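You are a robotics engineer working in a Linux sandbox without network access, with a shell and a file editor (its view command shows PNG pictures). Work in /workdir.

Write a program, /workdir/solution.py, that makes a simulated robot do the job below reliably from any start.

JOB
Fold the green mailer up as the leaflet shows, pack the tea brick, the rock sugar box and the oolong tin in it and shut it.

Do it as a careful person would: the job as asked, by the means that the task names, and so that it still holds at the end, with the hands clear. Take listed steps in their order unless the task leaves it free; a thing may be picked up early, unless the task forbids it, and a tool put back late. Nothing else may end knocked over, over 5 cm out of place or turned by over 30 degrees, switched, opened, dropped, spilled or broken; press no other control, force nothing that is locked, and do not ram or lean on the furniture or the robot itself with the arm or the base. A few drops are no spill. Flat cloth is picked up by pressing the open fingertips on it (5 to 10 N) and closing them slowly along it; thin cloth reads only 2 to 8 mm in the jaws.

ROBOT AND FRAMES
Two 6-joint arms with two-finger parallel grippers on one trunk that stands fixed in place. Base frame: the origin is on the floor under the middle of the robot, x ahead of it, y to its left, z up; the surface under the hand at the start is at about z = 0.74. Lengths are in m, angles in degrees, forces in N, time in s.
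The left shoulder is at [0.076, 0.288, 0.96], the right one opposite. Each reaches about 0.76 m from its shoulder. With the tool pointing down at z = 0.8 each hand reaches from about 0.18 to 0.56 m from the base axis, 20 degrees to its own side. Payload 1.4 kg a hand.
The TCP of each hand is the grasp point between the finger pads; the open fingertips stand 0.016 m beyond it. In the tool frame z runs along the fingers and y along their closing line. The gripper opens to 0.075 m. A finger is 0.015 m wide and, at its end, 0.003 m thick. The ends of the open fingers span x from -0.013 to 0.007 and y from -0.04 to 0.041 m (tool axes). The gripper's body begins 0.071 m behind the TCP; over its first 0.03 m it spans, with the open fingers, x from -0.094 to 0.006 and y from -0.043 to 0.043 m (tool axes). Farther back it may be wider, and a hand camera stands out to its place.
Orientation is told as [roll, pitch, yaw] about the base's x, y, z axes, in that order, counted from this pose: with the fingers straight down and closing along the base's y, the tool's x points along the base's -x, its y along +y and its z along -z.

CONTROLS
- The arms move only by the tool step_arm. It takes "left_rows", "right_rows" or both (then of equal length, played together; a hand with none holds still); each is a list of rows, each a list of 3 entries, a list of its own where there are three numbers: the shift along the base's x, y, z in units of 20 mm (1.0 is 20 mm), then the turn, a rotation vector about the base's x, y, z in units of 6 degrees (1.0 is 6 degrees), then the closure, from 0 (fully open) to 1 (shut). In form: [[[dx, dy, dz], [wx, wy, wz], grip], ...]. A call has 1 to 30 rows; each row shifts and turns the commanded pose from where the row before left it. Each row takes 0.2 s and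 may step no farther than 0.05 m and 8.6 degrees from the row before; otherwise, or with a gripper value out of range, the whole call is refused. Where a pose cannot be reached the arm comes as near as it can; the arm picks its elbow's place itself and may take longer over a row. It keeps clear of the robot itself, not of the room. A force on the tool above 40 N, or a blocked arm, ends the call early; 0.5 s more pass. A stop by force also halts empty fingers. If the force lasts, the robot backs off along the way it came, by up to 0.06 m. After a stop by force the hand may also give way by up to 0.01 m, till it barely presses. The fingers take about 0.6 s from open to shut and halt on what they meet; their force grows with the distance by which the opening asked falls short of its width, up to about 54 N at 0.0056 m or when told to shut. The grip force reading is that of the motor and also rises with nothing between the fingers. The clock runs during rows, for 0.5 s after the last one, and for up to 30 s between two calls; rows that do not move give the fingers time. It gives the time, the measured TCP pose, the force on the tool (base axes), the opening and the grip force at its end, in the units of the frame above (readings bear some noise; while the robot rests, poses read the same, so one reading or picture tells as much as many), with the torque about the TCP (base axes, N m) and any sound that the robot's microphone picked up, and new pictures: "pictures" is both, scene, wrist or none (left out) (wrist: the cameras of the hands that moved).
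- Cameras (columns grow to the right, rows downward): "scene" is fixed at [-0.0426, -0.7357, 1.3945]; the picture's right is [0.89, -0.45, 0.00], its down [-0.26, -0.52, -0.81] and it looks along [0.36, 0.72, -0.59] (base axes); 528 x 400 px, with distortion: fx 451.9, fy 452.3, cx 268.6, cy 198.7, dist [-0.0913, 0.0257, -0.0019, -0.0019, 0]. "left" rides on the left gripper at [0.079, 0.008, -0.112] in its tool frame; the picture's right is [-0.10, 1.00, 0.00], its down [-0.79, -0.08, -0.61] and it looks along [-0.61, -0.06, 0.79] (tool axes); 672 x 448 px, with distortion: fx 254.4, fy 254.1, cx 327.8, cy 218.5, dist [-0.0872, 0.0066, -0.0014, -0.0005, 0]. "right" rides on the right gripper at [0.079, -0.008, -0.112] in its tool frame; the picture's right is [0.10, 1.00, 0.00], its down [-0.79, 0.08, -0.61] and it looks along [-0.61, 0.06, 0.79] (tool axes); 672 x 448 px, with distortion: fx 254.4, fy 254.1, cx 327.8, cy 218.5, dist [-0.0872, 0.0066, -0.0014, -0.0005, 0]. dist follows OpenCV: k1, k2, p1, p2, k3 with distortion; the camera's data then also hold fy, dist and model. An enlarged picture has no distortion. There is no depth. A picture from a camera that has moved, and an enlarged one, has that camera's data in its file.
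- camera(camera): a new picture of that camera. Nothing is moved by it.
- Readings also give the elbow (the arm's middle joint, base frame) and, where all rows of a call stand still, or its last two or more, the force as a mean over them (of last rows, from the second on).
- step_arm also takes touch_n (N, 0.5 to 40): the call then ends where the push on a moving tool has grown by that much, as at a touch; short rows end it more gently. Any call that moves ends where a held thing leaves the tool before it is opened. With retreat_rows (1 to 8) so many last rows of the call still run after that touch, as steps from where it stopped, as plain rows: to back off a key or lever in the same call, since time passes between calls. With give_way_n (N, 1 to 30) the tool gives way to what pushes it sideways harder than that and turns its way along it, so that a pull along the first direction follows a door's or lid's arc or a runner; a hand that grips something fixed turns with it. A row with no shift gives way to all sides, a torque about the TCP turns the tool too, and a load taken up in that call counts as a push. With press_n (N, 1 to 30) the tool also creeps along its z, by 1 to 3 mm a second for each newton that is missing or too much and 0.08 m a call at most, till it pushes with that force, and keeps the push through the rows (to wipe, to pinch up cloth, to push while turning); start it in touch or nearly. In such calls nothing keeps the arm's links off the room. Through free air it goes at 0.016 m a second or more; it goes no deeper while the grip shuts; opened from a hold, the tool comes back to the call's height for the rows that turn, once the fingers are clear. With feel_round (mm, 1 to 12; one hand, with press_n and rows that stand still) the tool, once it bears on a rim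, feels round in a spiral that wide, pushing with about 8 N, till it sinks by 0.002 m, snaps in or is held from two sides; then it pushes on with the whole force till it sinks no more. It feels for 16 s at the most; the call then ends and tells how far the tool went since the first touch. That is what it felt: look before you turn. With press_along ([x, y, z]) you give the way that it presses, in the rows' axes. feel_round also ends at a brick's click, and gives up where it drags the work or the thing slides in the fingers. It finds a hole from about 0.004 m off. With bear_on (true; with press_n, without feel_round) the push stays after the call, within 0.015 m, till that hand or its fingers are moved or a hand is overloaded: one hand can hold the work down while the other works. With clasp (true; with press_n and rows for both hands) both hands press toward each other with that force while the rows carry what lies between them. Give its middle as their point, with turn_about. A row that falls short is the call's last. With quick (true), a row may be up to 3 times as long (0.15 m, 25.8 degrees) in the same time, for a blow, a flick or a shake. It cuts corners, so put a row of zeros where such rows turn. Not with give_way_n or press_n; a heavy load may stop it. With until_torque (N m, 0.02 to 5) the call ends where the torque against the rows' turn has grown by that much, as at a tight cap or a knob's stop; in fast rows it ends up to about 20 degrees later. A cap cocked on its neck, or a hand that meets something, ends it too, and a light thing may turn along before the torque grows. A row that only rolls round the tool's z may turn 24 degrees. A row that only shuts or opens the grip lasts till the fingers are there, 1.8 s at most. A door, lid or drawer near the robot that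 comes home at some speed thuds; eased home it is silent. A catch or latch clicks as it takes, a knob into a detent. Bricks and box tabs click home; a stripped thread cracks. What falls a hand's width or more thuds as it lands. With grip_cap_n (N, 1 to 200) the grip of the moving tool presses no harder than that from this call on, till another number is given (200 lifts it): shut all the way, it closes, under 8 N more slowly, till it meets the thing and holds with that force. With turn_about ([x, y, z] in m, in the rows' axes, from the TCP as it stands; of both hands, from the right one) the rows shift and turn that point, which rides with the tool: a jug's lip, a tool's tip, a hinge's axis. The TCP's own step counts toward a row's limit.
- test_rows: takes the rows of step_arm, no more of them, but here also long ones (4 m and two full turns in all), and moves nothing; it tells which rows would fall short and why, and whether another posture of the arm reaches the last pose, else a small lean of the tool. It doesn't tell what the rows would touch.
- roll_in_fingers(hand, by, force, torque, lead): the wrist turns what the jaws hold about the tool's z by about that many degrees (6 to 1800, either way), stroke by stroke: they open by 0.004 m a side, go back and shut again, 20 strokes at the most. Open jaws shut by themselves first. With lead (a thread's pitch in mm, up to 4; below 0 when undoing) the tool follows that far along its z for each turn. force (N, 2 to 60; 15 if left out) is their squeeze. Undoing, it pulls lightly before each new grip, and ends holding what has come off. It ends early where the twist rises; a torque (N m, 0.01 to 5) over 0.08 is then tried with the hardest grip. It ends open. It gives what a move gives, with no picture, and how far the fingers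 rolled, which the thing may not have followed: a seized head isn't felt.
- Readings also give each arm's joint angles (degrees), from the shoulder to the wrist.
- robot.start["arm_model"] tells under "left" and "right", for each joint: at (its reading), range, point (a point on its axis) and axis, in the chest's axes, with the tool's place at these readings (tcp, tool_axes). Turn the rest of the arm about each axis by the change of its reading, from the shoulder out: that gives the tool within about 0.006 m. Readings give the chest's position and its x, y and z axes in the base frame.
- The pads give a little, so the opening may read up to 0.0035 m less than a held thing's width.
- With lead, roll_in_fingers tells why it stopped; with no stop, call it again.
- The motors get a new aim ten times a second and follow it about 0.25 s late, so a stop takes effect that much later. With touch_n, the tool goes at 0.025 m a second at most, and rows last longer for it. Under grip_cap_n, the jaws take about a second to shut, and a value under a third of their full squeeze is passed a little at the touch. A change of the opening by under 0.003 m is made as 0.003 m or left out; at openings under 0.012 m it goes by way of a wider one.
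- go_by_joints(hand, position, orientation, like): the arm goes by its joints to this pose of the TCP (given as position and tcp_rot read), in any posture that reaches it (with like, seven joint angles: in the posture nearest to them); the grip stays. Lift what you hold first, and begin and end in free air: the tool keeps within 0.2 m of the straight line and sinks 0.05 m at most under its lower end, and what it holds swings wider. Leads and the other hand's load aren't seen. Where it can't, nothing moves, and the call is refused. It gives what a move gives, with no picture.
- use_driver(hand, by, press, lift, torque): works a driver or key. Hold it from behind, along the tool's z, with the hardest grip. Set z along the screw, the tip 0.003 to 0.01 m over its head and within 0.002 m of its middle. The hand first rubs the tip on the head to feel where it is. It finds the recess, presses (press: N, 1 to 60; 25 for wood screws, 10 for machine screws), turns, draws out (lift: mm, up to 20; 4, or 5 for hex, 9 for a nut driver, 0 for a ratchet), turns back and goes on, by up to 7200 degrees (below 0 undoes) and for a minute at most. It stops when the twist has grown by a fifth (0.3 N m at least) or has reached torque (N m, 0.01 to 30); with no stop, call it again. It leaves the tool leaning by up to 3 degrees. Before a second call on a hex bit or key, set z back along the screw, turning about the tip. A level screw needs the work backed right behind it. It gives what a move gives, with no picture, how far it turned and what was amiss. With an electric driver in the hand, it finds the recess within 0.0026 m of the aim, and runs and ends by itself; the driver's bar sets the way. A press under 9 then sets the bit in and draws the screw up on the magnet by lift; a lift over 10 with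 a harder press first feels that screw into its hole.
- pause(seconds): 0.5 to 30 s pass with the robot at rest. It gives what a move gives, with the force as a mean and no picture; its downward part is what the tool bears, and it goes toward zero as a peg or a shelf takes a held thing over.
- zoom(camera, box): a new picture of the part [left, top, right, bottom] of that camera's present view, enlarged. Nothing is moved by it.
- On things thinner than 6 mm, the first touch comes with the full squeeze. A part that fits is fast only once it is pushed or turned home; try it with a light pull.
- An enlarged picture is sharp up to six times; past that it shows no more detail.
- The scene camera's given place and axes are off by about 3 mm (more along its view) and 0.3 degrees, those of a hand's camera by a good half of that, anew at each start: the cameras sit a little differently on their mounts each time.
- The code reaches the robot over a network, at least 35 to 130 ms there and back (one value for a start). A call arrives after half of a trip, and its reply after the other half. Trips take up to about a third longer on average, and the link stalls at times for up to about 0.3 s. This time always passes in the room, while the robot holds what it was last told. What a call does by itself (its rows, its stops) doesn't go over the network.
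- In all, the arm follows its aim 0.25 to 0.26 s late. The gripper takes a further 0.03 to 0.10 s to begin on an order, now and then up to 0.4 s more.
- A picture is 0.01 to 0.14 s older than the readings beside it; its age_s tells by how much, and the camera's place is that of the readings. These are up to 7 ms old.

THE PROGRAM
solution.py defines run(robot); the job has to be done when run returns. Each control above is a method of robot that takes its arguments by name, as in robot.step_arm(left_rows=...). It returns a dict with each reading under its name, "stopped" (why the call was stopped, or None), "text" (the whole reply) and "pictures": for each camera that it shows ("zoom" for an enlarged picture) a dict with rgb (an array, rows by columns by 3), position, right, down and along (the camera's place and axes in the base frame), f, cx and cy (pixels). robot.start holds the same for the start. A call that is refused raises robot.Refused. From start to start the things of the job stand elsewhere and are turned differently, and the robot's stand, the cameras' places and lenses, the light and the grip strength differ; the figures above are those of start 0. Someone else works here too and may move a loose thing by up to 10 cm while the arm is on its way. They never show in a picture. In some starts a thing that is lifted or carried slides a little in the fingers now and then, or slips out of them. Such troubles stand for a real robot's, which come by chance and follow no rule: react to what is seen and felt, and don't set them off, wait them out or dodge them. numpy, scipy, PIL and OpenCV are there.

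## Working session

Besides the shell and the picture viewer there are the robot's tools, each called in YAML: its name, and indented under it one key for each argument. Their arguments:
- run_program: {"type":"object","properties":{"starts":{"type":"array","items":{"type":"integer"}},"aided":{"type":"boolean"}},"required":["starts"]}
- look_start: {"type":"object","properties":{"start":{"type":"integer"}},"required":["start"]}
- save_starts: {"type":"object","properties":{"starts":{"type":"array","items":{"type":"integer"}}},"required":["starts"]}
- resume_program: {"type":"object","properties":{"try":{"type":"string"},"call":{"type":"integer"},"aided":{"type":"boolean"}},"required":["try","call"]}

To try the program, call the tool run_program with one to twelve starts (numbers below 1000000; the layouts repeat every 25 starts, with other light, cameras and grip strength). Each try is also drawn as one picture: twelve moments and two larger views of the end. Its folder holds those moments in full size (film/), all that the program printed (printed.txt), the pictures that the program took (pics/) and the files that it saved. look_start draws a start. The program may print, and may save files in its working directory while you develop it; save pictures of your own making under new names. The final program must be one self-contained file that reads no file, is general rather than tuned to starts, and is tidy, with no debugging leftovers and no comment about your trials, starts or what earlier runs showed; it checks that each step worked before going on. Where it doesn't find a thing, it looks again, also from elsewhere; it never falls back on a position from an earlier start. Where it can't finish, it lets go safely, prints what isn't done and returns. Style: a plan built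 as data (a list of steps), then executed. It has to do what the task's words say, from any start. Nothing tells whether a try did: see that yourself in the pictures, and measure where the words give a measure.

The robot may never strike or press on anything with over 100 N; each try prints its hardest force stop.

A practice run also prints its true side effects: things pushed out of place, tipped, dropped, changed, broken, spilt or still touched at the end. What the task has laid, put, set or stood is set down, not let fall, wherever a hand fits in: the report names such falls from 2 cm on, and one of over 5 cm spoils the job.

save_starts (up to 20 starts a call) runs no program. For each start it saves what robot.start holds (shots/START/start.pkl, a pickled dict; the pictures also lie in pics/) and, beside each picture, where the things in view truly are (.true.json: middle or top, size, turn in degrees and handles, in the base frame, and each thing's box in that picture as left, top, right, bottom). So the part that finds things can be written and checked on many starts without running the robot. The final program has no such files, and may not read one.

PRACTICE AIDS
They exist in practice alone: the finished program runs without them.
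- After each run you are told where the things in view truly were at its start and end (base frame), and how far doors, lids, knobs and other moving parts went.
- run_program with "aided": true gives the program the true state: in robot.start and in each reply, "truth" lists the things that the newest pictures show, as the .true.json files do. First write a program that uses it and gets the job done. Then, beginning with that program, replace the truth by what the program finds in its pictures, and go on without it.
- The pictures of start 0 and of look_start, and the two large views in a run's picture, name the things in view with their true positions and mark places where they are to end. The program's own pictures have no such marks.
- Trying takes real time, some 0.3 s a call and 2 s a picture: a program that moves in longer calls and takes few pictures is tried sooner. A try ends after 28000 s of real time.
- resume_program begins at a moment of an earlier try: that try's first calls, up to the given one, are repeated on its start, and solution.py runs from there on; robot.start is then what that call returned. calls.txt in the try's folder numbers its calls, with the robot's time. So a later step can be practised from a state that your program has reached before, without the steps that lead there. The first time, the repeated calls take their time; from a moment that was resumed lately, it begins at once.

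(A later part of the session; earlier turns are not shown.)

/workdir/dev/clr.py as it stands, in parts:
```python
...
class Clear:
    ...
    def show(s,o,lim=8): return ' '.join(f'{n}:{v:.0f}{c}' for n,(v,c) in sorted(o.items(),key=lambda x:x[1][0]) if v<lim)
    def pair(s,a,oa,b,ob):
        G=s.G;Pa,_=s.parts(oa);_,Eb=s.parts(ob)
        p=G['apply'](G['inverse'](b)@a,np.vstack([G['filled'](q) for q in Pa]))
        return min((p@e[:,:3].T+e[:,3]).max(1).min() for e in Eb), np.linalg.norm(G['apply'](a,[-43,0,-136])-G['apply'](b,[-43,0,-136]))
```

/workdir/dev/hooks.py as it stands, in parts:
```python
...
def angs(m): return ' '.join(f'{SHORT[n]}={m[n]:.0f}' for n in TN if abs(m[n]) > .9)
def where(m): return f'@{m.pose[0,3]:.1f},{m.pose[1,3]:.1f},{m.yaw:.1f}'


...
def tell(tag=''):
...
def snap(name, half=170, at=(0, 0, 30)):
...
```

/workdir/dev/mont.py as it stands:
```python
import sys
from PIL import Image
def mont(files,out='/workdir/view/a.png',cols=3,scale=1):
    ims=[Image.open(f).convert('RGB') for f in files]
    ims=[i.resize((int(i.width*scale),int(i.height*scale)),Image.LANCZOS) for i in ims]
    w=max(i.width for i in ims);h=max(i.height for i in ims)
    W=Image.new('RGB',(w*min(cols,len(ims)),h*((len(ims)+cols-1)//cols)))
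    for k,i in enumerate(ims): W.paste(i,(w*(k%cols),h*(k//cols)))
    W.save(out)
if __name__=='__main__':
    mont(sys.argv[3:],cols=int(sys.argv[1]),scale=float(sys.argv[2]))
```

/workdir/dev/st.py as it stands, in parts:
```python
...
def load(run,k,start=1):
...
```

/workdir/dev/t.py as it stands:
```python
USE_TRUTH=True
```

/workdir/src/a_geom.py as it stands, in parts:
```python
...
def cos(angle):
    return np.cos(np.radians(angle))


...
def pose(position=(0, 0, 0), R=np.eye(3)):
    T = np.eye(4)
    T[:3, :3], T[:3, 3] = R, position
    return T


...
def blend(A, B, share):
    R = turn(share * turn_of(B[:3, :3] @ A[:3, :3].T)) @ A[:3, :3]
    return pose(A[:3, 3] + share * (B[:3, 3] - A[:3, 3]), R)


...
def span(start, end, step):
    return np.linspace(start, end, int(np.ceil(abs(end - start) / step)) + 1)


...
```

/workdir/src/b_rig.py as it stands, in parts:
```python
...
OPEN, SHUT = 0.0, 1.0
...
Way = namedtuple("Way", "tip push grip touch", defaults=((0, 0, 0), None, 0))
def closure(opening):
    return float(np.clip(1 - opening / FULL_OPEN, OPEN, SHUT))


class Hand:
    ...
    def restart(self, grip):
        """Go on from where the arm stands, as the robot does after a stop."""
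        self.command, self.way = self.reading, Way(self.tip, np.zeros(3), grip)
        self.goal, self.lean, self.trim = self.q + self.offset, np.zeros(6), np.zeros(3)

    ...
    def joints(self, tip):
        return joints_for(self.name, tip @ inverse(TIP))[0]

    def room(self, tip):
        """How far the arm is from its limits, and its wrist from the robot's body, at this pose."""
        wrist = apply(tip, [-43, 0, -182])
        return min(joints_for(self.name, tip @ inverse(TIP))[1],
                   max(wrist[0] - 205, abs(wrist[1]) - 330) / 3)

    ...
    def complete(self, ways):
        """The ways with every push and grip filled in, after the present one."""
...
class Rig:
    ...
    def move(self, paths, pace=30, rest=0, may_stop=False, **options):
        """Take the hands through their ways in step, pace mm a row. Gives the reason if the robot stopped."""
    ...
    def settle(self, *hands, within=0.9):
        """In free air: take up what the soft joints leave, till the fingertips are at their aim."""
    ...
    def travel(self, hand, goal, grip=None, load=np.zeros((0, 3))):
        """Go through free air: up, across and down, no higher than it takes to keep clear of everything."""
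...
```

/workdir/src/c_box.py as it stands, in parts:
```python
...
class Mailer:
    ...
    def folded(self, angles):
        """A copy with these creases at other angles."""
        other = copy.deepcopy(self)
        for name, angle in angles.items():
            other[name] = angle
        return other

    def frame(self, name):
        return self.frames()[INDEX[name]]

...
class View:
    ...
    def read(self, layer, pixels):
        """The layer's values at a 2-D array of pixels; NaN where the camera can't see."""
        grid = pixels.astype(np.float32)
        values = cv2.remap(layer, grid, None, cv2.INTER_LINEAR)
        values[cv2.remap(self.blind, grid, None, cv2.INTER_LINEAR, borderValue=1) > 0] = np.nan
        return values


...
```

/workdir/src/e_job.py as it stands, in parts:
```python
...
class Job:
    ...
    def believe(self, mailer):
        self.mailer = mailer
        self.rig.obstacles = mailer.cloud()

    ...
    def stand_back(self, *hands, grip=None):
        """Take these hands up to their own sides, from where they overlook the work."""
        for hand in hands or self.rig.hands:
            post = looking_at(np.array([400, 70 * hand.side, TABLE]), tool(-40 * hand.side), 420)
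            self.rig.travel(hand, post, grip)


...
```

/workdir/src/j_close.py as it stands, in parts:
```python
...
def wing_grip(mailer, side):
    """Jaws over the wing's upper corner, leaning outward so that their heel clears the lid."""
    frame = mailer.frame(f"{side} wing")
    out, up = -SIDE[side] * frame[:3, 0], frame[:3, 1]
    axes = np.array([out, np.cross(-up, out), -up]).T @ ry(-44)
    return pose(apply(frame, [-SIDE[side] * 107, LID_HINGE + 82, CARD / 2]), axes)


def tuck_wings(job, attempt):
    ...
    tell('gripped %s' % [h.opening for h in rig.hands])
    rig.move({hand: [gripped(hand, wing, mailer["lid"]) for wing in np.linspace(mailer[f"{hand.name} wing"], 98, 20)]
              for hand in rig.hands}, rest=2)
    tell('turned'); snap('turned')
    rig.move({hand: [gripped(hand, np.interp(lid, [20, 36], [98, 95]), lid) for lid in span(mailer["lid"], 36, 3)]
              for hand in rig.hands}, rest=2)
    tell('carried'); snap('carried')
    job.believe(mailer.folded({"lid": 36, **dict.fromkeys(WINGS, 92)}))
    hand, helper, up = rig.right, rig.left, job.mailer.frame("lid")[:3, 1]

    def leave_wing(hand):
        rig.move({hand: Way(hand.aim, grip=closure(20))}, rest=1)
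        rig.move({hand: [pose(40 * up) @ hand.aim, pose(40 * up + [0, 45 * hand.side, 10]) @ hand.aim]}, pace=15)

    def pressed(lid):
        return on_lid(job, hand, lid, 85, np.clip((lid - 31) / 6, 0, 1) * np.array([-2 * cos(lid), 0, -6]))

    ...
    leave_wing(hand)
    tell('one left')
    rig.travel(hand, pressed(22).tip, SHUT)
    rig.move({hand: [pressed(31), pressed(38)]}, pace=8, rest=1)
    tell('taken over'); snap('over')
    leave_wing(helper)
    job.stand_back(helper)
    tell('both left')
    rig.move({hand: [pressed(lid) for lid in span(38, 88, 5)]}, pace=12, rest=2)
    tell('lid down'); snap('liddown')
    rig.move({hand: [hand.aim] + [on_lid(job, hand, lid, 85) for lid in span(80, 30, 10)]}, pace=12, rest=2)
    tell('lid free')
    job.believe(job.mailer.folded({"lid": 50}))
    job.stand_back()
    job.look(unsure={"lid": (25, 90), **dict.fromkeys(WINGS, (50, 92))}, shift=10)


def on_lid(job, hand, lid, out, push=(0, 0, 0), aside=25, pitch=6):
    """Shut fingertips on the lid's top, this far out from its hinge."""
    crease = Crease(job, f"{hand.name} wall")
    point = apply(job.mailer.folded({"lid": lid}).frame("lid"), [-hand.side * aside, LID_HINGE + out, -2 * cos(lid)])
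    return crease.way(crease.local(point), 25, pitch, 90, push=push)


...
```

```bash
cd /workdir && cat src/f_lay.py src/g_walls.py src/h_sides.py
```

```text
# ---------------------------------------------------------------- laying the blank out

WORK_SPOT = np.array([405, 0, TABLE])
BLANK_MIDDLE = np.array([0, 46, 0])


def fingertip(point, hand, height=0):
    """The shut fingertips upright over this point of the table, leaning away from the other hand."""
    choices = [pose([*point[:2], TABLE + height], tool(-roll * hand.side, pitch))
               for roll in (14, 24) for pitch in (-10, -20, -30)]
    return next((tip for tip in choices if hand.room(tip) > 10), choices[-1])


def drag(job, touches, goal):
    """Press the fingertips on these points of the flat blank and take it to the goal pose."""
    rig, start = job.rig, job.mailer.level()
    places = [blend(start @ pose(BLANK_MIDDLE), goal @ pose(BLANK_MIDDLE), s) @ pose(-BLANK_MIDDLE) for s in np.linspace(0, 1, 7)]
    paths = {}
    for hand, point in touches.items():
        spots = apply(inverse(start), point)
        spots = np.array([apply(place, spots) for place in places])
        axes = min((fingertip(spot, hand)[:3, :3] for spot in spots), key=lambda R: abs(R[2, 2]))
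        pulls = np.gradient(spots, axis=0)
        pulls *= 3 / (np.linalg.norm(pulls, axis=1)[:, None] + 1)
        paths[hand] = [Way(pose(spot + [0, 0, 1], axes), pull + [0, 0, -9]) for spot, pull in zip(spots, pulls)]
        rig.travel(hand, pose([0, 0, 22]) @ paths[hand][0].tip, SHUT)
    rig.move({hand: [ways[0].tip, Way(ways[0].tip, (0, 0, -9))] for hand, ways in paths.items()}, pace=10, rest=1)
    rig.move(paths, pace=14, rest=1)
    rig.move({hand: [Way(hand.aim, (0, 0, -4)), hand.aim, pose([0, 0, 40]) @ hand.aim] for hand in paths})
    job.mailer.pose = goal


def lay_blank(job, attempt):
    """Bring the blank to the work spot, with its front and back walls to the two hands."""
    rig = job.rig
    for _ in range(7):
        job.stand_back()
        job.look(shift=20)
        now = job.mailer.level()
        middle, twist = apply(now, BLANK_MIDDLE), -wrap(job.mailer.yaw, 180)
        if abs(twist) < 3 and np.linalg.norm((now[:3, 3] - WORK_SPOT) / [8, 20, 1]) < 1:
            return
        target = WORK_SPOT + (rz(job.mailer.yaw + twist) @ BLANK_MIDDLE if abs(twist) < 55 else 0)
        shift = target - middle
        if np.linalg.norm(shift) > 75:
            point = middle + 45 * shift / np.linalg.norm(shift)
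            drag(job, {rig.left if (middle + target)[1] > 0 else rig.right: point}, pose(shift) @ now)
        else:
            twist = np.clip(twist, -55, 55)
            touches = {hand: middle + rz(-twist / 2) @ [0, 85 * hand.side, 0] for hand in rig.hands}
            drag(job, touches, pose(shift) @ about(middle, rz(twist)) @ now)
    raise Trouble("the blank doesn't come to lie straight")


# ---------------------------------------------------------------- front and back wall

class Crease:
    """Axes at a crease of the base that runs away from the robot: x along it, y across it to the base's middle, z up.

    hand is the one outside the crease, helper the other. They are mirrored as needed, so a roll above 0
    always leans the gripper to the outside.
    """

    def __init__(self, job, panel):
        level = job.mailer.level()
        self.origin = apply(level, [*PANELS[INDEX[panel]].hinge, 0])
        inward = (level[:3, 3] - self.origin) / np.linalg.norm(level[:3, 3] - self.origin)
        self.mirror = np.sign(inward[1])
        self.axes = np.array([np.cross(inward, [0, 0, self.mirror]), inward, [0, 0, 1]]).T
        self.hand = job.rig.right if self.mirror > 0 else job.rig.left
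        self.helper = job.rig.other(self.hand)

    def way(self, point, roll, pitch=-12, yaw=0, push=(0, 0, 0), grip=None, finger=0):
        """With finger, the point is that of a fingertip this far inward from the middle of the jaws."""
        R = self.axes @ tool(roll, pitch, yaw) @ np.diag([1, self.mirror, 1])
        touch = finger * self.mirror
        return Way(pose(self.origin + self.axes @ point - touch * R[:, 1], R), self.axes @ push, grip, touch)

    def local(self, point):
        return (point - self.origin) @ self.axes

    def angle_at(self, hand):
        """How far a panel is folded that leans on this hand's fingertips."""
        _, y, z = self.local(hand.tip[:3, 3])
        return heading([-y, z - CARD / 2]) + np.degrees(FINGERTIP / np.hypot(y, z))


FINGERTIP = 3.5
ALONG = -40


def on_panel(angle, radius, x=ALONG):
    """Where fingertips touch the outer face of a panel that is folded by this angle."""
    return np.array([x, -radius * cos(angle) - FINGERTIP * sin(angle), CARD / 2 + radius * sin(angle) - FINGERTIP * cos(angle)])


def inward(angle):
    return np.array([0, sin(angle), cos(angle)])


def crease_moment(angle, rest):
    """About what a long crease resists with, in N mm."""
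    return np.clip(6.5 * (angle - rest), 0, 170 + angle)


def hold_down(rig, hand, way, force):
    """Press the shut fingertips on the card."""
    rig.travel(hand, pose([0, 0, 20]) @ way.tip, SHUT)
    rig.move({hand: [way.tip, Way(way.tip, (0, 0, -force))]}, pace=10, rest=1)


def let_up(rig, hand, height=40):
    rig.move({hand: [hand.aim, hand.aim @ pose([0, 0, -height])]})


def pinch_front(job, attempt):
    """Pinch the flat front wall between its edge and the base, and tip the gripper over to start the crease."""
    rig = job.rig
    for tip_over in (28, 42, 42, 42):
        crease = Crease(job, "front")
        hand = crease.hand
        job.stand_back(crease.helper)

        def jaw(z, roll, press=0):
            return crease.way([ALONG, 11.5, z], roll, push=[0, 0, -press], finger=FULL_OPEN / 2)

        upright = 4 if job.mailer["front"] < 5 else 0
        rig.travel(hand, jaw(22, upright).tip, OPEN)
        rig.settle(hand)
        rig.move({hand: [jaw(1, upright), jaw(1, upright, 22)]}, pace=8, rest=1)
        rig.set_grip(hand, SHUT, cap=15)
        stop = rig.move({hand: [jaw(1, -roll, 22) for roll in span(0, tip_over, 4)]}, rest=1, may_stop=True)
        if not stop:
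            rig.move({hand: [jaw(1, -15, 22), jaw(1, -15, 3)]}, may_stop=True)
        rig.set_grip(hand, OPEN)
        rig.move({hand: pose([0, 0, 50]) @ hand.aim})
        rig.travel(hand, crease.way([ALONG, -120, 60], 50).tip, SHUT)
        job.look(unsure={"front": (0, 35)}, shift=6)
        if job.mailer["front"] > 17:
            return
    raise Trouble("the front wall doesn't come up")


def tilt_base(job, attempt):
    """Hold the back wall down and raise the whole base by the front wall: that starts the back crease."""
    rig, front, back = job.rig, Crease(job, "front"), Crease(job, "back")
    hand, depth = front.hand, 2 * HALF_WIDTH
    hold_down(rig, back.hand, back.way([ALONG + 20, -16, 1], 38), 14)
    lean = job.mailer["front"] + 5
    rig.travel(hand, front.way([ALONG, -85, 20], 55).tip, SHUT)
    rig.move({hand: front.way([ALONG, -68, 4], 55)}, pace=10)
    rig.settle(hand)
    touch = on_panel(lean, 36) - [0, depth, 0]

    def raised(angle, force):
        return front.way(rx(-angle) @ touch + [0, depth, 0], np.interp(angle, [30, 100], [55, 35]), push=force * inward(angle + 8))

    rig.move({hand: [front.way([ALONG, touch[1] + depth, 4], 55), raised(0, 0)]}, pace=8)
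    rig.move({hand: [raised(angle, min(angle / 7, 2)) for angle in span(0, 100, 6)]}, pace=20, rest=1)
    rig.move({hand: [raised(angle, 0) for angle in span(100, 35, 8)] + [front.way([ALONG, -70, 90], 55)]}, pace=25)

    def lowered(angle):
        return back.way(rx(angle) @ [ALONG + 20, 52, 3], np.interp(angle, [0, 70], [22, 38]))

    rig.move({back.hand: [back.hand.aim, back.way([ALONG + 20, -8, 30], 38)]})
    rig.move({back.hand: [lowered(angle) for angle in span(75, 0, 8)]}, pace=10, rest=2)
    rig.move({back.hand: back.way([ALONG + 20, 70, 90], 22)})
    job.mailer["back"] = 50
    job.believe(job.mailer)
    job.stand_back()
    job.look(unsure={"front": (10, 45), "back": (25, 70)}, shift=15)


# where the helper holds the base (from the crease; its roll, pitch and force), and how far out the hand comes in from
WALL_WORK = {"back": (90, -44, -12, 15, 165), "front": (64, 0, 0, 18, 60)}


def press_over(job, wall, peak):
    """Push the wall over to about this angle and let it spring back. Gives the angle that it reached."""
    rig, crease, rest, radius = job.rig, Crease(job, wall), job.mailer[wall], 43
    hand, helper = crease.hand, crease.helper
    inside, roll, pitch, weight, outside = WALL_WORK[wall]
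    holder = crease.way([ALONG + 20, inside, 1], roll, pitch)

    def pushed(angles, extra=0, share=1):
        forces = [share * (crease_moment(angle, rest) / radius + extra) * inward(angle) for angle in angles]
        return {hand: [crease.way(on_panel(angle, radius), np.interp(angle, [75, 150], [55, 40]),
                                  np.interp(angle, [75, 150], [-18, -28]), push=force)
                       for angle, force in zip(angles, forces)],
                helper: [Way(holder.tip, crease.axes @ [0, -0.6 * force[1], -weight]) for force in forces]}

    start = pushed([rest - 13])[hand][0]
    job.stand_back(hand)
    hold_down(rig, helper, holder, weight)
    rig.travel(hand, pose(crease.axes @ [0, -outside, 12]) @ start.tip, SHUT)
    rig.move({hand: [pose(crease.axes @ [0, -30, 0]) @ start.tip, start]}, pace=18)
    rig.move(pushed(span(rest - 13, peak, 7)), rest=2)
    extra = 0
    for _ in range(3):
        short = peak - crease.angle_at(hand)
        tell('at %.0f extra %.1f' % (peak - short, extra))
        if short < 3:
            break
        extra += min(0.25 * short, 3)
        rig.move(pushed([peak], extra), rest=2)
    reached = crease.angle_at(hand)
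    snap(f'over{SPY.n}', 180, (0, 0, 60))
    rig.move(pushed(span(peak, 62, 9), share=0.4))
    rig.move({hand: pose(crease.axes @ [0, -90, 15]) @ hand.aim, helper: holder})
    rig.move({helper: pose([0, 0, 70]) @ holder.tip})
    job.mailer[wall] = max(rest, 0.6 * reached - 10)
    job.believe(job.mailer)
    return reached


def stand_wall(job, attempt, wall, peak, least):
    """Over-fold the wall so far that it springs back to nearly upright."""
    for _ in range(3):
        if job.mailer[wall] > least:
            return
        reached = press_over(job, wall, peak)
        job.stand_back()
        job.look(unsure={wall: (60, 100), f"left {wall} ear": (-50, 0), f"right {wall} ear": (-50, 0)}, shift=8)
        peak = min(reached + (least + 6 - job.mailer[wall]) / 0.6, 170)
    raise Trouble(f"the {wall} wall doesn't stay up")


# ---------------------------------------------------------------- ears and side walls

FACING = pose([430, 0, TABLE], rz(-90))
CARD_GRIP = 25


def front_wall_grip(mailer, x, heel, lean):
    """Jaws over the top of the front wall at x, their heel toward this end of it and raised by lean."""
    frame = mailer.frames()[INDEX["front"]]
    along, down = -heel * frame[:3, 0], frame[:3, 1]
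    return pose(apply(frame, [x, -94, CARD / 2]), np.array([along, np.cross(down, along), down]).T @ ry(-lean))


def take_front_wall(job, hand, tip):
    rig, up = job.rig, -job.mailer.frames()[INDEX["front"]][:3, 1]
    rig.travel(hand, pose(48 * up) @ tip, closure(32))
    rig.settle(hand)
    rig.move({hand: tip}, pace=15)
    rig.set_grip(hand, SHUT, CARD_GRIP)
    if not 0.4 < hand.opening < 7:
        leave_front_wall(job, hand)
        raise Trouble("the front wall isn't in the jaws")


def leave_front_wall(job, hand):
    job.rig.set_grip(hand, closure(26))
    job.rig.move({hand: pose([0, 0, 55]) @ hand.aim}, may_stop=True)


def face_robot(job, attempt):
    """Turn and shift the box by its front wall, taking a new hold where the wrist can't turn on."""
    rig = job.rig
    for _ in range(5):
        now = job.mailer.level()
        distance, angle = gap(now, FACING)
        if distance < 12 and angle < 4:
            return
        motions = [blend(now, FACING, share) @ inverse(now) for share in np.linspace(0, 1, 13)]
        choices = []
        for hand, heel, lean in product(rig.hands, (1, -1), (10, 30)):
            tip = front_wall_grip(job.mailer, -26 * heel, heel, lean)
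            rooms = np.minimum.accumulate([min(hand.room(m @ tip), hand.room(pose([0, 0, 55]) @ m @ tip)) for m in motions])
            if tip[1, 3] * hand.side > -45:
                choices.append(((rooms > 4).sum(), rooms[0], hand, tip))
        count, _, hand, tip = max(choices, key=lambda choice: choice[:2])
        if count < 2:
            raise Trouble("neither hand reaches the front wall")
        job.stand_back(rig.other(hand))
        take_front_wall(job, hand, tip)
        rig.move({hand: [pose([0, 0, 1]) @ motion @ tip for motion in motions[:count]]}, pace=15, rest=1, may_stop=True)
        leave_front_wall(job, hand)
        job.mailer.pose = motions[count - 1] @ job.mailer.pose
        job.believe(job.mailer)
        job.stand_back()
        job.look(unsure={"front": (65, 100)}, shift=12)
    raise Trouble("the box doesn't come to face the robot")


def hold_base(job, crease, inside, roll):
    """The helper holds the base down, this far from the crease."""
    holder = crease.way([-12, inside, 1], -roll, -24)
    job.stand_back(crease.hand)
    hold_down(job.rig, crease.helper, holder, 18)


def leave_base(job, crease):
    helper = crease.helper
    job.rig.move({helper: [helper.aim, pose([-10, 0, 70]) @ helper.aim]})


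def fold_ear(job, attempt, side, end):
    """Push the ear round, well past square, so that it springs back to lie along the side."""
    rig, name, peak = job.rig, f"{side} {end} ear", 150
    for _ in range(3):
        rest = job.mailer[name]
        if rest > 74:
            return
        crease, trial = Crease(job, f"{side} wall"), copy.deepcopy(job.mailer)
        hand = crease.hand

        def pushed(angle, share=1, radius=42):
            trial[name] = angle
            frame = trial.frames()[INDEX[name]]
            point = apply(frame, [-(96 + radius) * SIDE[side], 88 if end == "back" else -88, -5])
            force = share * 0.28 * crease_moment(angle, rest) / 42 * frame[:3, 2]
            pitch = np.interp(angle, [40, 150], [-10, -22]) if end == "back" else 0
            return crease.way(crease.local(point), 48, pitch, 90, push=force @ crease.axes)

        hold_base(job, crease, 108, 15)
        rig.travel(hand, pushed(rest - 12, radius=85).tip, SHUT)
        rig.settle(hand)
        rig.move({hand: [pushed(rest - 16, radius=62)] + [pushed(angle) for angle in span(rest - 18, peak, 9)]}, pace=14, rest=2)
        tell('peak'); snap(f'ear{SPY.n}', 170, (0, 0, 60))
        rig.move({hand: [pushed(angle, 0.4) for angle in span(peak, 70, 12)]}, pace=20)
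        rig.move({hand: hand.aim @ pose([0, 0, -60])})
        leave_base(job, crease)
        job.mailer[name] = 0.6 * peak - 10
        job.believe(job.mailer)
        job.stand_back()
        job.look(unsure={name: (rest - 10, 105), end: (60, 100)})
        peak = min(peak + (84 - job.mailer[name]) / 0.6, 185)
    raise Trouble(f"the {name} doesn't stay in")


def behind_wing(job, side, angle, out=116):
    """Fingertips behind this wing of the lid, with the back wall at this angle."""
    crease, trial = Crease(job, f"{side} wall"), copy.deepcopy(job.mailer)
    trial["back"] = angle
    return crease.way(crease.local(apply(trial.frames()[INDEX["lid"]], [-out * SIDE[side], 185, -4])), 62, 0, 90)


CHAIN_ALONG = -30


def on_chain(total):
    """Where a fingertip touches the inner wall when the side's three creases are folded by this much in all."""
    def along(angle):
        return np.array([0, -cos(angle), sin(angle)])

    outer, slope = min(0.75 * total, 90), max(total, 52)
    edge = [CHAIN_ALONG, 0, CARD / 2] + 58.6 * along(outer) + 6.4 * along((outer + total) / 2) + 61.3 * along(total)
    return edge - 22 * along(slope) - 2.5 * inward(slope)


def chain_force(total):
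    """Past level, friction lets the fingertip push straight down; the jaws do the rest between them."""
    outer = min(0.75 * total, 90)
    force = 0.6 * max(crease_moment(outer, 0) / 100, crease_moment((total - outer) / 2, 0) / 38)
    return force * inward(min(total, 180)) * np.interp(total, [215, 245], [1, 0])


def seat_tabs(rig, crease):
    """Squeeze the doubled wall low down, then lean the jaws inward: that draws the tabs down into their slots."""
    hand, clicks = crease.hand, rig.clicks

    def astride(opening, height, roll=0, press=0):
        return crease.way([CHAIN_ALONG, opening / 2 - 1 + 1.2 * roll, height], roll, -15, push=(0, 0, -press),
                          grip=closure(opening) if opening > 9 else SHUT)

    rig.move({hand: astride(38, 6, press=6)}, pace=6, rest=2)
    for squeeze, hold in ((30, 14), (45, 18), (55, 22)):
        rig.move({hand: astride(9, 6)}, pace=3, rest=3, grip_cap_n=squeeze)
        tell('shut %.1f' % hand.opening)
        if hand.opening < 12:
            rig.move({hand: hand.way}, rest=1, grip_cap_n=hold)
            rig.move({hand: [astride(9, 3, -roll, 13) for roll in span(0, 20, 3)]}, rest=2, may_stop=True)
            tell('rolled %.1f %s' % (hand.opening, crease.local(hand.tip[:3, 3])))
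        rig.move({hand: [hand.way._replace(grip=closure(30)), astride(30, 3, -8, 6), astride(30, 6)]}, pace=4, rest=1)
        if rig.clicks > clicks:
            return True
    return False


def roll_side(job, attempt, side):
    """Raise the outer wall and roll the inner wall over the ears, till its tabs click home."""
    rig, crease = job.rig, Crease(job, f"{side} wall")
    hand, helper = crease.hand, crease.helper

    def rolled(total, opening=0):
        return crease.way(on_chain(total), np.interp(total, [60, 125, 190], [48, 22, 0]), -15, push=chain_force(total),
                          grip=closure(opening), finger=opening / 2)

    def straddled(start, end):
        return [rolled(total, on_chain(total)[1] + np.interp(total, [125, 205, 225], [30, 24, 3])) for total in span(start, end, 6)]

    rig.travel(hand, crease.way([CHAIN_ALONG, -150, 30], 48, -15).tip, SHUT)
    hold = front_wall_grip(job.mailer, 26 * SIDE[side], -SIDE[side], 40)
    take_front_wall(job, helper, hold)
    job.mailer["front"] = 89
    held = front_wall_grip(job.mailer, 26 * SIDE[side], -SIDE[side], 40)
    rig.move({helper: Way(pose([0, 0, 42]) @ hold, (0, 0, 0.5))}, pace=15)
    under = rolled(12).tip
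    rig.move({hand: [pose(crease.axes @ [0, -25, 2]) @ under, under]}, pace=12, rest=1)
    tell('under')
    rig.move({helper: [hold, Way(held, (0, 0, -12))]}, pace=10, rest=1)
    rig.move({hand: [rolled(total) for total in span(12, 125, 7)] + [rolled(125, opening) for opening in span(0, 54, 9)]
              + straddled(125, 180)}, pace=16)
    tell('180')
    rig.move({helper: held})
    leave_front_wall(job, helper)
    start = max(job.mailer["back"] - 24, 48)
    rig.travel(helper, behind_wing(job, helper.name, start, 160).tip, SHUT)
    rig.move({helper: [behind_wing(job, helper.name, angle) for angle in span(start, 93, 8)]}, pace=16, rest=1)
    job.mailer["back"] = 90
    rig.move({hand: straddled(180, 205)}, pace=16, rest=2)
    tell('205 %.1f %s' % (hand.opening, (hand.tip - hand.aim)[:3, 3]))
    rig.move({hand: straddled(205, 230)}, pace=8, rest=1)
    tell('230 %.1f' % hand.opening)
    rig.move({helper: [behind_wing(job, helper.name, 80), behind_wing(job, helper.name, 80, 170)]})
    seated = seat_tabs(rig, crease)
    rig.move({hand: pose([0, 0, 75]) @ hand.aim})
    tell('up')
    for name in ("wall", "top", "inner"):
        job.mailer[f"{side} {name}"] = 90
    job.believe(job.mailer)
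    job.stand_back()
    job.look(unsure={"front": (65, 100), "back": (55, 100)}, shift=12)


def press_side(job, attempt, side):
    """Press on the inner corner of the side wall's ridge, so that its tabs sit deep."""
    rig, crease = job.rig, Crease(job, f"{side} wall")
    hand, ridge = crease.hand, crease.way([-10, 6, 62], -6, -10, 90).tip
    rig.travel(hand, pose([0, 0, 15]) @ ridge, closure(40))
    rig.settle(hand)
    rig.move({hand: [ridge, Way(ridge, (0, 0, -18))]}, pace=6, rest=2)
    let_up(rig, hand)
    job.stand_back(hand)
```

```bash
cd /workdir && cat runs/049_start1/printed.txt; cat dev/clr.py dev/st.py dev/build.py; python3 dev/mont.py 2 1 runs/049_start1/turned.png runs/049_start1/carried.png runs/049_start1/over.png runs/049_start1/liddown.png
```

```text
#445 gripped [2.4, 2.4] T@432.0,6.0,-91.0 t0 fr=90 ba=90 li=-4 LFE=90 LBE=90 LW=90 LT=87 LI=92 LG=2 RFE=90 RBE=90 RW=90 RT=93 RI=86 ~fr,LFE,LBE,RFE,RBE
#446 turned T@433.0,6.0,-91.0 t0 fr=90 ba=90 li=-4 LFE=90 LBE=90 LW=90 LT=87 LI=92 LG=98 RFE=90 RBE=90 RW=90 RT=93 RI=86 RG=96 ~fr,LFE,LBE,RFE,RBE
#449 carried T@436.0,5.0,-89.0 t0 fr=90 ba=90 li=35 LFE=90 LBE=90 LW=90 LT=87 LI=92 LG=94 RFE=90 RBE=90 RW=90 RT=93 RI=86 RG=94 ~fr,ba,LFE,RFE,RBE
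#453 one left T@436.0,5.0,-89.0 t0 fr=90 ba=90 li=35 LFE=90 LBE=90 LW=90 LT=87 LI=92 LG=94 RFE=90 RBE=90 RW=90 RT=93 RI=86 RG=86 ~ba,LFE,LBE,RFE,RBE
#456 taken over T@434.0,4.0,-90.0 t0 fr=90 ba=91 li=35 LFE=90 LBE=90 LW=90 LT=87 LI=92 LG=94 RFE=90 RBE=90 RW=90 RT=93 RI=86 RG=86 ~LFE,LBE,RFE,RBE,RW
#461 both left T@406.0,69.0,-106.0 t0 fr=90 ba=91 li=16 LFE=90 LBE=90 LW=90 LT=87 LI=92 LG=48 RFE=90 RBE=90 RW=90 RT=93 RI=86 RG=54 ~LFE,LW,LI,RFE,RBE
#462 lid down T@384.0,76.0,-114.0 t0 fr=90 ba=91 li=21 LFE=90 LBE=90 LW=90 LT=87 LI=92 LG=48 RFE=90 RBE=90 RW=90 RT=93 RI=86 RG=54 ~LFE,LW,LI,RFE,RBE
#464 lid free T@384.0,81.0,-112.0 t0 fr=90 ba=91 li=19 LFE=90 LBE=90 LW=90 LT=87 LI=92 LG=48 RFE=90 RBE=90 RW=90 RT=93 RI=86 RG=54 ~LBE,LW,LI,RFE,RBE
#470 look s592 m0.20 d [-7.8 -8. ] -1.0 li:19/19 LFE:84/90 LBE:85/90 LG:66/48 RFE:85/90 RBE:85/90 RG:48/54
#470 [18] tuck the lid's wings in (3s) @376.2,73.0,-113.0 fr=90 ba=91 li=19 LFE=90 LBE=90 LW=90 LT=87 LI=92 LG=48 RFE=90 RBE=90 RW=90 RT=93 RI=86 RG=54 | T@384.0,81.0,-112.0 t0 fr=90 ba=91 li=19 LFE=90 LBE=90 LW=90 LT=87 LI=92 LG=48 RFE=90 RBE=90 RW=90 RT=93 RI=86 RG=54 ~LBE,RFE,RBE,RW,RI
#472 held T@346.0,98.0,-103.0 t0 fr=90 ba=91 li=20 LFE=90 LBE=90 LW=90 LT=87 LI=92 LG=47 RFE=90 RBE=90 RW=90 RT=93 RI=86 RG=54 ~fl,LBE,RFE,RBE,RG
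  #473 right hand out of reach, approached as far as the arm can: row 16 (row 16: the arm would meet the other arm; s
tuck the flap in: the arm stopped: row 16 (row 16: the arm would meet the other arm; short by 0.006 m and 1.0 degrees)
  #474 left hand out of reach, approached as far as the arm can: row 1 (row 1: the arm would meet the other arm; shor
tuck the flap in: the arm stopped: row 1 (row 1: the arm would meet the other arm; short by 0.02 m and 2.0 degrees)
tuck the flap in: the left hand has no free way
#474 [19] tuck the flap in (0s) @376.2,73.0,-113.0 fr=90 ba=91 li=19 LFE=90 LBE=90 LW=90 LT=87 LI=92 LG=48 RFE=90 RBE=90 RW=90 RT=93 RI=86 RG=54 | T@343.0,98.0,-103.0 t0 fr=90 ba=91 li=19 LFE=90 LBE=90 LW=90 LT=87 LI=92 LG=47 RFE=90 RBE=90 RW=90 RT=93 RI=86 RG=54 ~LBE,RFE,RBE,RW,RT
FAILED at 19 tuck the flap in
"""Signed clearance between gripper and card panels (dev)."""
import numpy as np
from scipy.spatial import ConvexHull
class Clear:
    def __init__(s,G):
        s.G=G;g=np.mgrid[-224:225:2.5,-117:285:2.5].reshape(2,-1).T;k=G['panel_at'](g)
        s.flat,s.k=g[k>=0],k[k>=0];s.cache={}
    def card(s,m):
        F=m.frames()[s.k];return np.einsum('nij,nj->ni',F[:,:3,:2],s.flat)+F[:,:3,2]*1.35+F[:,:3,3]
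    def parts(s,opening):
        G=s.G;o=round(opening)
        if o not in s.cache:
            P=[j for p in G['FINGER'] for j in G['jaws'](p,o)]+G['PALM'];s.cache[o]=(P,[np.unique(np.round(ConvexHull(p).equations,5),axis=0) for p in P])
        return s.cache[o]
    def __call__(s,m,tip,opening=0,skip=(),pts=None):
        G=s.G;P,E=s.parts(opening);p=G['apply'](G['inverse'](tip),s.card(m) if pts is None else pts)
        d=np.array([(p@e[:,:3].T+e[:,3]).max(1) for e in E])-1.35
        out={}
        for i,pn in enumerate(G['PANELS']):
            if pn.name not in skip:
                dd=d[:,s.k==i];j=dd.min(1).argmin();out[pn.name]=(dd[j].min(),'ffFFPMC'[j])
        if 'table' not in skip: out['table']=(min(G['apply'](tip,q)[:,2].min() for q in P[2:])-740,'t')
        return out
    def show(s,o,lim=8): return ' '.join(f'{n}:{v:.0f}{c}' for n,(v,c) in sorted(o.items(),key=lambda x:x[1][0]) if v<lim)
    def pair(s,a,oa,b,ob):
        G=s.G;Pa,_=s.parts(oa);_,Eb=s.parts(ob)
        p=G['apply'](G['inverse'](b)@a,np.vstack([G['filled'](q) for q in Pa]))
        return min((p@e[:,:3].T+e[:,3]).max(1).min() for e in Eb), np.linalg.norm(G['apply'](a,[-43,0,-136])-G['apply'](b,[-43,0,-136]))
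"""from st import * ; job=load(RUN,K): offline job with the saved state and a mock robot."""
import sys,pickle,glob,numpy as np,subprocess,runpy,os
def load(run,k,start=1):
    subprocess.run(['python3','/workdir/dev/build.py','-r',run,str(k),'dev/t.py'],cwd='/workdir')
    a=sys.argv;sys.argv=['mock.py']
    M=runpy.run_path('/workdir/dev/mock.py');sys.argv=a
    G=M['run'].__globals__
    G['LAST']=0
    M['run'](M['Mock'](start))
    return G['JOB'],G
"""build.py [-f] [-r RUN STEP] [-l LAST] [extra.py]  -> solution.py"""
import sys,glob,pickle,base64
a=sys.argv[1:];s=''.join(open(f).read() for f in sorted(glob.glob('/workdir/src/*.py')))
if '-f' not in a:
    res=None;last=None
    if '-r' in a:
        i=a.index('-r');d=glob.glob(f'/workdir/runs/{a[i+1]}*')[0];b=open(f'{d}/st{a[i+2]}.pkl','rb').read()
        res=base64.b64encode(b).decode();print('try',d.split('/')[-1],'call',pickle.loads(b)['n'])
    if '-l' in a: last=int(a[a.index('-l')+1])
    s+=open('/workdir/dev/hooks.py').read()+f'\nRESUME={res!r}\nLAST={last}\n'
    for f in a:
        if f.endswith('.py'): s+=open(f).read()
compile(s,'solution.py','exec');open('/workdir/solution.py','w').write(s)
```

View /workdir/view/a.png

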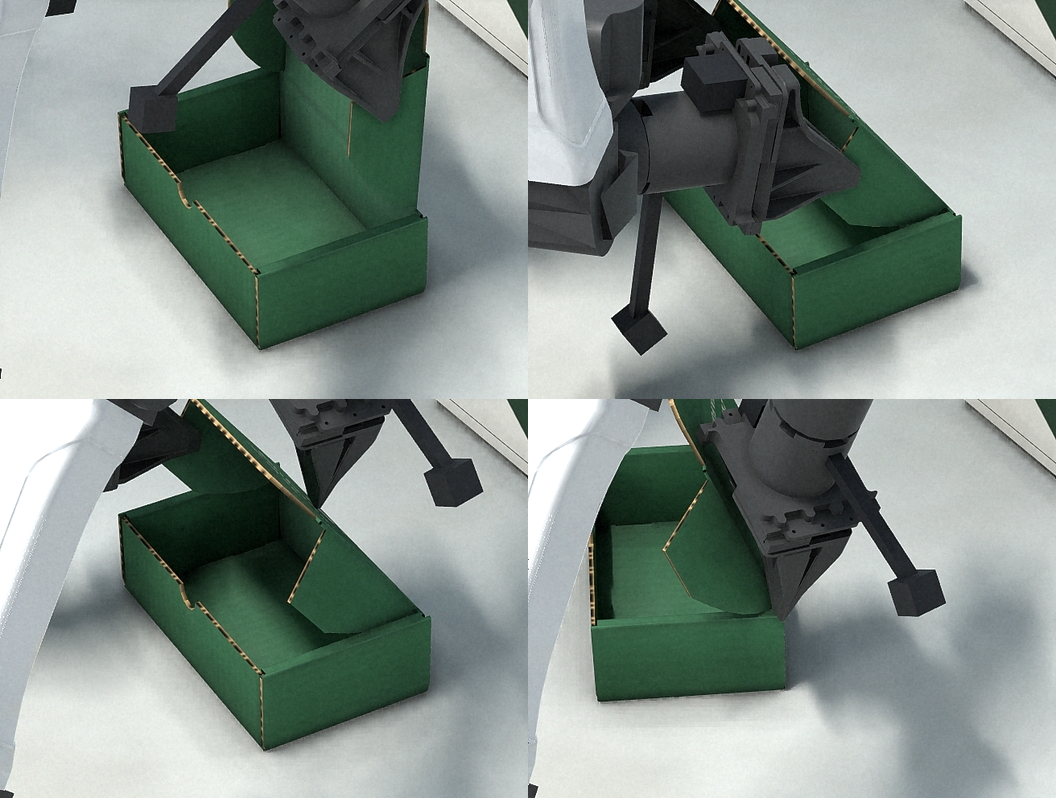

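```bash
cd /workdir && cut -c1-260 runs/049_start1/calls.txt | sed -n '448,466p'; cat /tmp/c4.py; ls runs/049_start1/film
```

```text
448 1055.2 s zoom
449 1059.4 s step_arm
450 1059.5 s zoom
451 1060.4 s step_arm
452 1061.4 s step_arm
453 1063.3 s step_arm
454 1070.6 s step_arm
455 1072.4 s step_arm
456 1074.2 s step_arm
457 1074.3 s zoom
458 1076.1 s step_arm
459 1077.9 s step_arm
460 1084.6 s step_arm
461 1086.8 s step_arm
462 1090.0 s step_arm
463 1090.1 s zoom
464 1093.8 s step_arm
465 1095.6 s step_arm
466 1102.2 s step_arm
import sys; sys.path.insert(0,'/workdir/dev')
from st import *; from clr import *
job,G=load('047',17); globals().update({k:v for k,v in G.items() if not k.startswith('__')})
C=Clear(G); m=job.mailer
m.pose=FACING.copy(); m['lid']=0
R,L=job.rig.right,job.rig.left
m['left wing']=m['right wing']=90
def ol(hand,lid,out,aside,roll,pitch,yaw):
    crease = Crease(job, f"{hand.name} wall")
    point = apply(job.mailer.folded({"lid": lid}).frame("lid"), [-hand.side * aside, LID_HINGE + out, -2 * cos(lid)])
    return crease.way(crease.local(point), roll, pitch, yaw).tip
print('pusher')
for o in [(12,5,90),(25,0,90),(35,0,90),(45,0,90),(35,-6,90),(15,0,-60),(15,0,45)]:
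    print(o,[ '%.0f '%R.room(t)+C.show(C(m.folded({'lid':ph}),t,0),15) for ph in (20,30,88) for t in [ol(R,ph,85,35,*o)]])
print('holder')
B=[(m.folded({'lid':ph,'flap':f}),on_flap(job,R,ph,f).tip) for ph,f in [(45,0),(89,0),(54,116)]]+[(m.folded({'lid':ph,'flap':90}),on_lid(job,R,ph,100,pitch=-20).tip) for ph in (55,90)]
for o in [(12,5,90),(25,0,90),(30,-8,90),(20,-15,90),(25,-10,0),(20,-10,45),(20,-10,-45)]:
    h=ol(L,85,11,10,*o)
    print(o,'%.0f'%L.room(h),[C.show(C(k,h,0),5)+str(np.round(C.pair(t,0,h,0))) for k,t in B])
00_998s.png
01_998s.png
02_1031s.png
03_1031s.png
04_1031s.png
05_1055s.png
06_1055s.png
07_1103s.png
08_1103s.png
09_1103s.png
10_1119s.png
11_1119s.png
```

View /workdir/runs/049_start1/film.png

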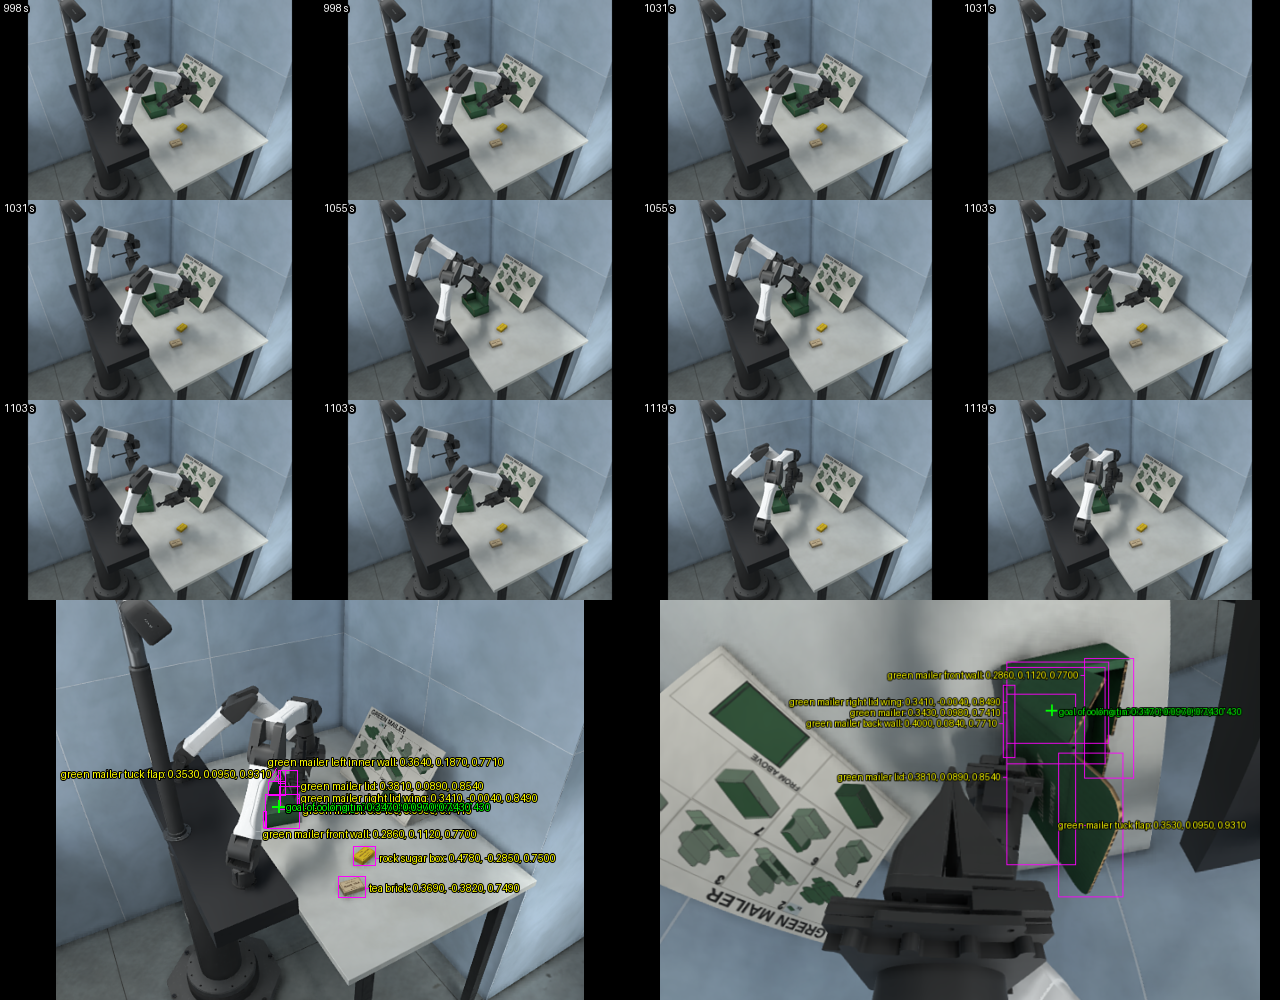

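```bash
cd /workdir && cat > /tmp/c5.py <<'EOF'
import sys; sys.path.insert(0,'/workdir/dev')
from st import *; from clr import *
job,G=load('048',18); globals().update({k:v for k,v in G.items() if not k.startswith('__')})
C=Clear(G); m=job.mailer
print(where(m),angs(m))
R,L=job.rig.right,job.rig.left
k=m.folded({'lid':36,'left wing':92,'right wing':92})
t=wing_grip(k,'left'); F=k.frame('lid'); up,out=F[:3,1],F[:3,2]
P=on_lid(job,R,38,85).tip
for d,o in [((0,0,0),3),((0,0,0),20),((40,0,0),20),((40,0,45),20),((28,15,0),20),((28,15,45),20),((28,15,80),20),((35,22,0),20),((35,22,80),20)]:
    tt=pose(d[0]*up+d[1]*out+[0,d[2],0])@t
    print(d,o,'room %.0f'%L.room(tt),tt[:3,3],C.show(C(k,tt,o),25),np.round(C.pair(tt,o,P,0)))
print('pusher',C.show(C(k,P,0),25))
# stand_back route
job.believe(k)
for h,tt in ((L,pose(40*up+[0,45,10])@t),(R,P)):
    h.q=h.joints(tt)-h.offset; h.opening=20 if h is L else 0; h.restart(0.7)
mv=job.rig.move
def spy(paths,**kw):
    for h,ways in paths.items():
        w=h.complete(ways)
        for a,b in zip(w,w[1:]):
            for s in (0.5,1):
                tt=blend(a.tip,b.tip,s); print(tt[:3,3],C.show(C(k,tt,20),30),np.round(C.pair(tt,20,P,0)))
job.rig.move=spy
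job.stand_back(L)
EOF
python3 /tmp/c5.py 2>&1 | tail -60
```

```text
[423.9 139.3 910. ]  [ 54. 226.]
[426.  140.9 906.7]  [ 55. 225.]
[427.8 142.7 903.5]  [ 56. 224.]
[429.6 144.6 900.3]  [ 57. 223.]
[431.1 146.6 897.2]  [ 57. 222.]
[432.5 148.7 894.1]  [ 58. 222.]
[433.6 151.  891.1]  [ 60. 222.]
[434.6 153.3 888.1]  [ 61. 222.]
[435.3 155.7 885.3]  [ 62. 223.]
[436.  158.1 882.5]  [ 64. 223.]
[436.4 160.7 880. ]  [ 66. 224.]
[436.7 163.2 877.4]  [ 68. 225.]
[436.7 165.8 875. ]  [ 70. 226.]
[436.6 168.5 872.7]  [ 72. 228.]
[436.2 171.2 870.6]  [ 74. 229.]
[435.8 173.9 868.5]  [ 76. 231.]
[435.1 176.6 866.8]  [ 78. 233.]
[434.3 179.3 865. ]  [ 81. 236.]
[433.3 182.  863.5]  [ 84. 238.]
[432.2 184.8 862.1]  [ 86. 241.]
[430.8 187.5 861. ]  [ 89. 243.]
[429.4 190.1 859.9]  [ 92. 246.]
[427.8 192.8 859.1]  [ 95. 249.]
[426.1 195.4 858.4]  [ 98. 252.]
[424.2 197.9 858. ]  [101. 255.]
[422.3 200.5 857.7]  [104. 259.]
[420.2 202.9 857.7]  [108. 262.]
[418.1 205.3 857.8]  [111. 265.]
[415.8 207.6 858.3]  [114. 269.]
[413.5 209.9 858.7]  [118. 273.]
[411.1 212.1 859.6]  [120. 276.]
[408.6 214.2 860.5]  [124. 280.]
[406.1 216.3 861.9]  [127. 284.]
[403.6 218.3 863.2]  [130. 288.]
[401.  220.1 865. ]  [134. 292.]
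[398.4 222.  866.8]  [137. 296.]
[395.7 223.7 869. ]  [141. 300.]
[393.1 225.4 871.2]  [144. 304.]
[390.5 226.9 873.9]  [148. 308.]
[387.9 228.5 876.6]  [150. 313.]
[385.4 229.9 879.7]  [149. 317.]
[382.9 231.3 882.8]  [147. 321.]
[380.4 232.6 886.4]  [150. 325.]
[378.  233.8 890. ]  [153. 330.]
[375.7 235.  894. ]  [157. 334.]
[373.5 236.1 897.9]  [158. 338.]
[371.3 237.2 902.4]  [156. 343.]
[369.2 238.3 906.8]  [156. 347.]
[367.3 239.2 911.6]  [153. 352.]
[365.5 240.2 916.4]  [156. 356.]
[363.8 241.2 921.6]  [160. 361.]
[362.2 242.1 926.7]  [163. 366.]
[360.8 243.1 932.3]  [167. 370.]
[359.4 244.  937.8]  [170. 375.]
[358.3 244.9 943.7]  [174. 380.]
[357.2 245.9 949.6]  [177. 384.]
[357.2 245.9 949.6]  [177. 384.]
[357.2 245.9 949.6]  [177. 384.]
[357.2 245.9 949.6]  [177. 384.]
[357.2 245.9 949.6]  [177. 384.]
```

```bash
cd /workdir && python3 /tmp/c5.py 2>&1 | head -44 | cut -c1-150
```

```text
try 048_start1 call 438
@426.5,-1.8,-90.4 fr=90 ba=90 li=-3 LFE=90 LBE=90 LW=90 LT=87 LI=92 RFE=90 RBE=90 RW=90 RT=93 RI=86 RG=1
(0, 0, 0) 3 room 15 [422.   85.7 853.1] left wing:0f flap:12F lid:12f [ 43. 219.]
(0, 0, 0) 20 room 15 [422.   85.7 853.1] left wing:9f flap:11F lid:12f [ 43. 219.]
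(40, 0, 0) 20 room 7 [398.4  85.9 885.4] flap:12f left wing:12f lid:17f [ 51. 226.]
(40, 0, 45) 20 room 7 [398.4 130.9 885.4]  [ 62. 255.]
(28, 15, 0) 20 room 5 [393.3  85.9 866.9] left wing:8f [ 55. 236.]
(28, 15, 45) 20 room 5 [393.3 130.9 866.9]  [ 60. 263.]
(28, 15, 80) 20 room 4 [393.3 165.9 866.9]  [ 79. 288.]
(35, 22, 0) 20 room 2 [383.6  85.9 868.4] left wing:14f [ 65. 243.]
(35, 22, 80) 20 room 2 [383.6 165.9 868.4]  [ 81. 293.]
pusher lid:-2f flap:10f
[398.4 130.9 917.7]  [ 62. 250.]
[398.4 130.9 940. ]  [ 61. 249.]
[398.4 130.9 940. ]  [ 61. 249.]
[398.4 130.9 940. ]  [ 61. 249.]
[401.7 131.2 936.7]  [ 60. 245.]
[405.1 131.6 933.4]  [ 59. 242.]
[408.1 132.3 930.1]  [ 60. 239.]
[411.2 133.  926.8]  [ 60. 236.]
[414.  134.  923.4]  [ 56. 234.]
[416.8 135.  920. ]  [ 54. 232.]
[419.2 136.3 916.7]  [ 52. 230.]
[421.7 137.7 913.3]  [ 54. 228.]
[423.9 139.3 910. ]  [ 54. 226.]
[426.  140.9 906.7]  [ 55. 225.]
[427.8 142.7 903.5]  [ 56. 224.]
[429.6 144.6 900.3]  [ 57. 223.]
[431.1 146.6 897.2]  [ 57. 222.]
[432.5 148.7 894.1]  [ 58. 222.]
[433.6 151.  891.1]  [ 60. 222.]
[434.6 153.3 888.1]  [ 61. 222.]
[435.3 155.7 885.3]  [ 62. 223.]
[436.  158.1 882.5]  [ 64. 223.]
[436.4 160.7 880. ]  [ 66. 224.]
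[436.7 163.2 877.4]  [ 68. 225.]
[436.7 165.8 875. ]  [ 70. 226.]
[436.6 168.5 872.7]  [ 72. 228.]
[436.2 171.2 870.6]  [ 74. 229.]
[435.8 173.9 868.5]  [ 76. 231.]
[435.1 176.6 866.8]  [ 78. 233.]
[434.3 179.3 865. ]  [ 81. 236.]
[433.3 182.  863.5]  [ 84. 238.]
[432.2 184.8 862.1]  [ 86. 241.]
```

```bash
cd /workdir && python3 - <<'EOF'
s=open('src/j_close.py').read()
old=s[s.index("    hand, helper, up = rig.right"):s.index("    rig.move({hand: [pressed(lid) for lid in span(38, 88, 5)]}")]
new='''    hand, helper, axes = rig.right, rig.left, job.mailer.frame("lid")[:3, :3]

    def leave_wing(hand):
        rig.move({hand: Way(hand.aim, grip=closure(20))}, rest=1)
        tell('opened')
        clear = pose(axes @ [0, 32, 14]) @ hand.aim
        rig.move({hand: clear}, pace=15)
        tell('clear')
        rig.move({hand: pose([0, 75 * hand.side, 0]) @ clear}, pace=20)

    def pressed(lid):
        return on_lid(job, hand, lid, 85, np.interp(lid, [30, 35, 50], [0, 0.4, 1]) * np.array([-2 * cos(lid), 0, -6]))

    rig.move({helper: Way(helper.aim, (0, 0, -4))})
    leave_wing(hand)
    tell('one left')
    rig.travel(hand, pressed(22).tip, SHUT)
    rig.settle(hand)
    rig.move({hand: [pressed(30), pressed(35)]}, pace=8, rest=1)
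    tell('taken over %s' % (hand.tip - hand.aim)[:3, 3]); snap('over')
    leave_wing(helper)
    tell('both left %s' % (hand.tip - hand.aim)[:3, 3]); snap('left')
    job.stand_back(helper)
    rig.move({hand: [pressed(lid) for lid in span(35, 55, 5)]}, pace=12, rest=2)
    tell('55 %s' % (hand.tip - hand.aim)[:3, 3])
'''
s=s.replace(old,new).replace("span(38, 88, 5)","span(55, 88, 5)")
open('src/j_close.py','w').write(s)
EOF
python3 dev/build.py -r 048 18 -l 19 dev/t.py
```

```text
try 048_start1 call 438
```

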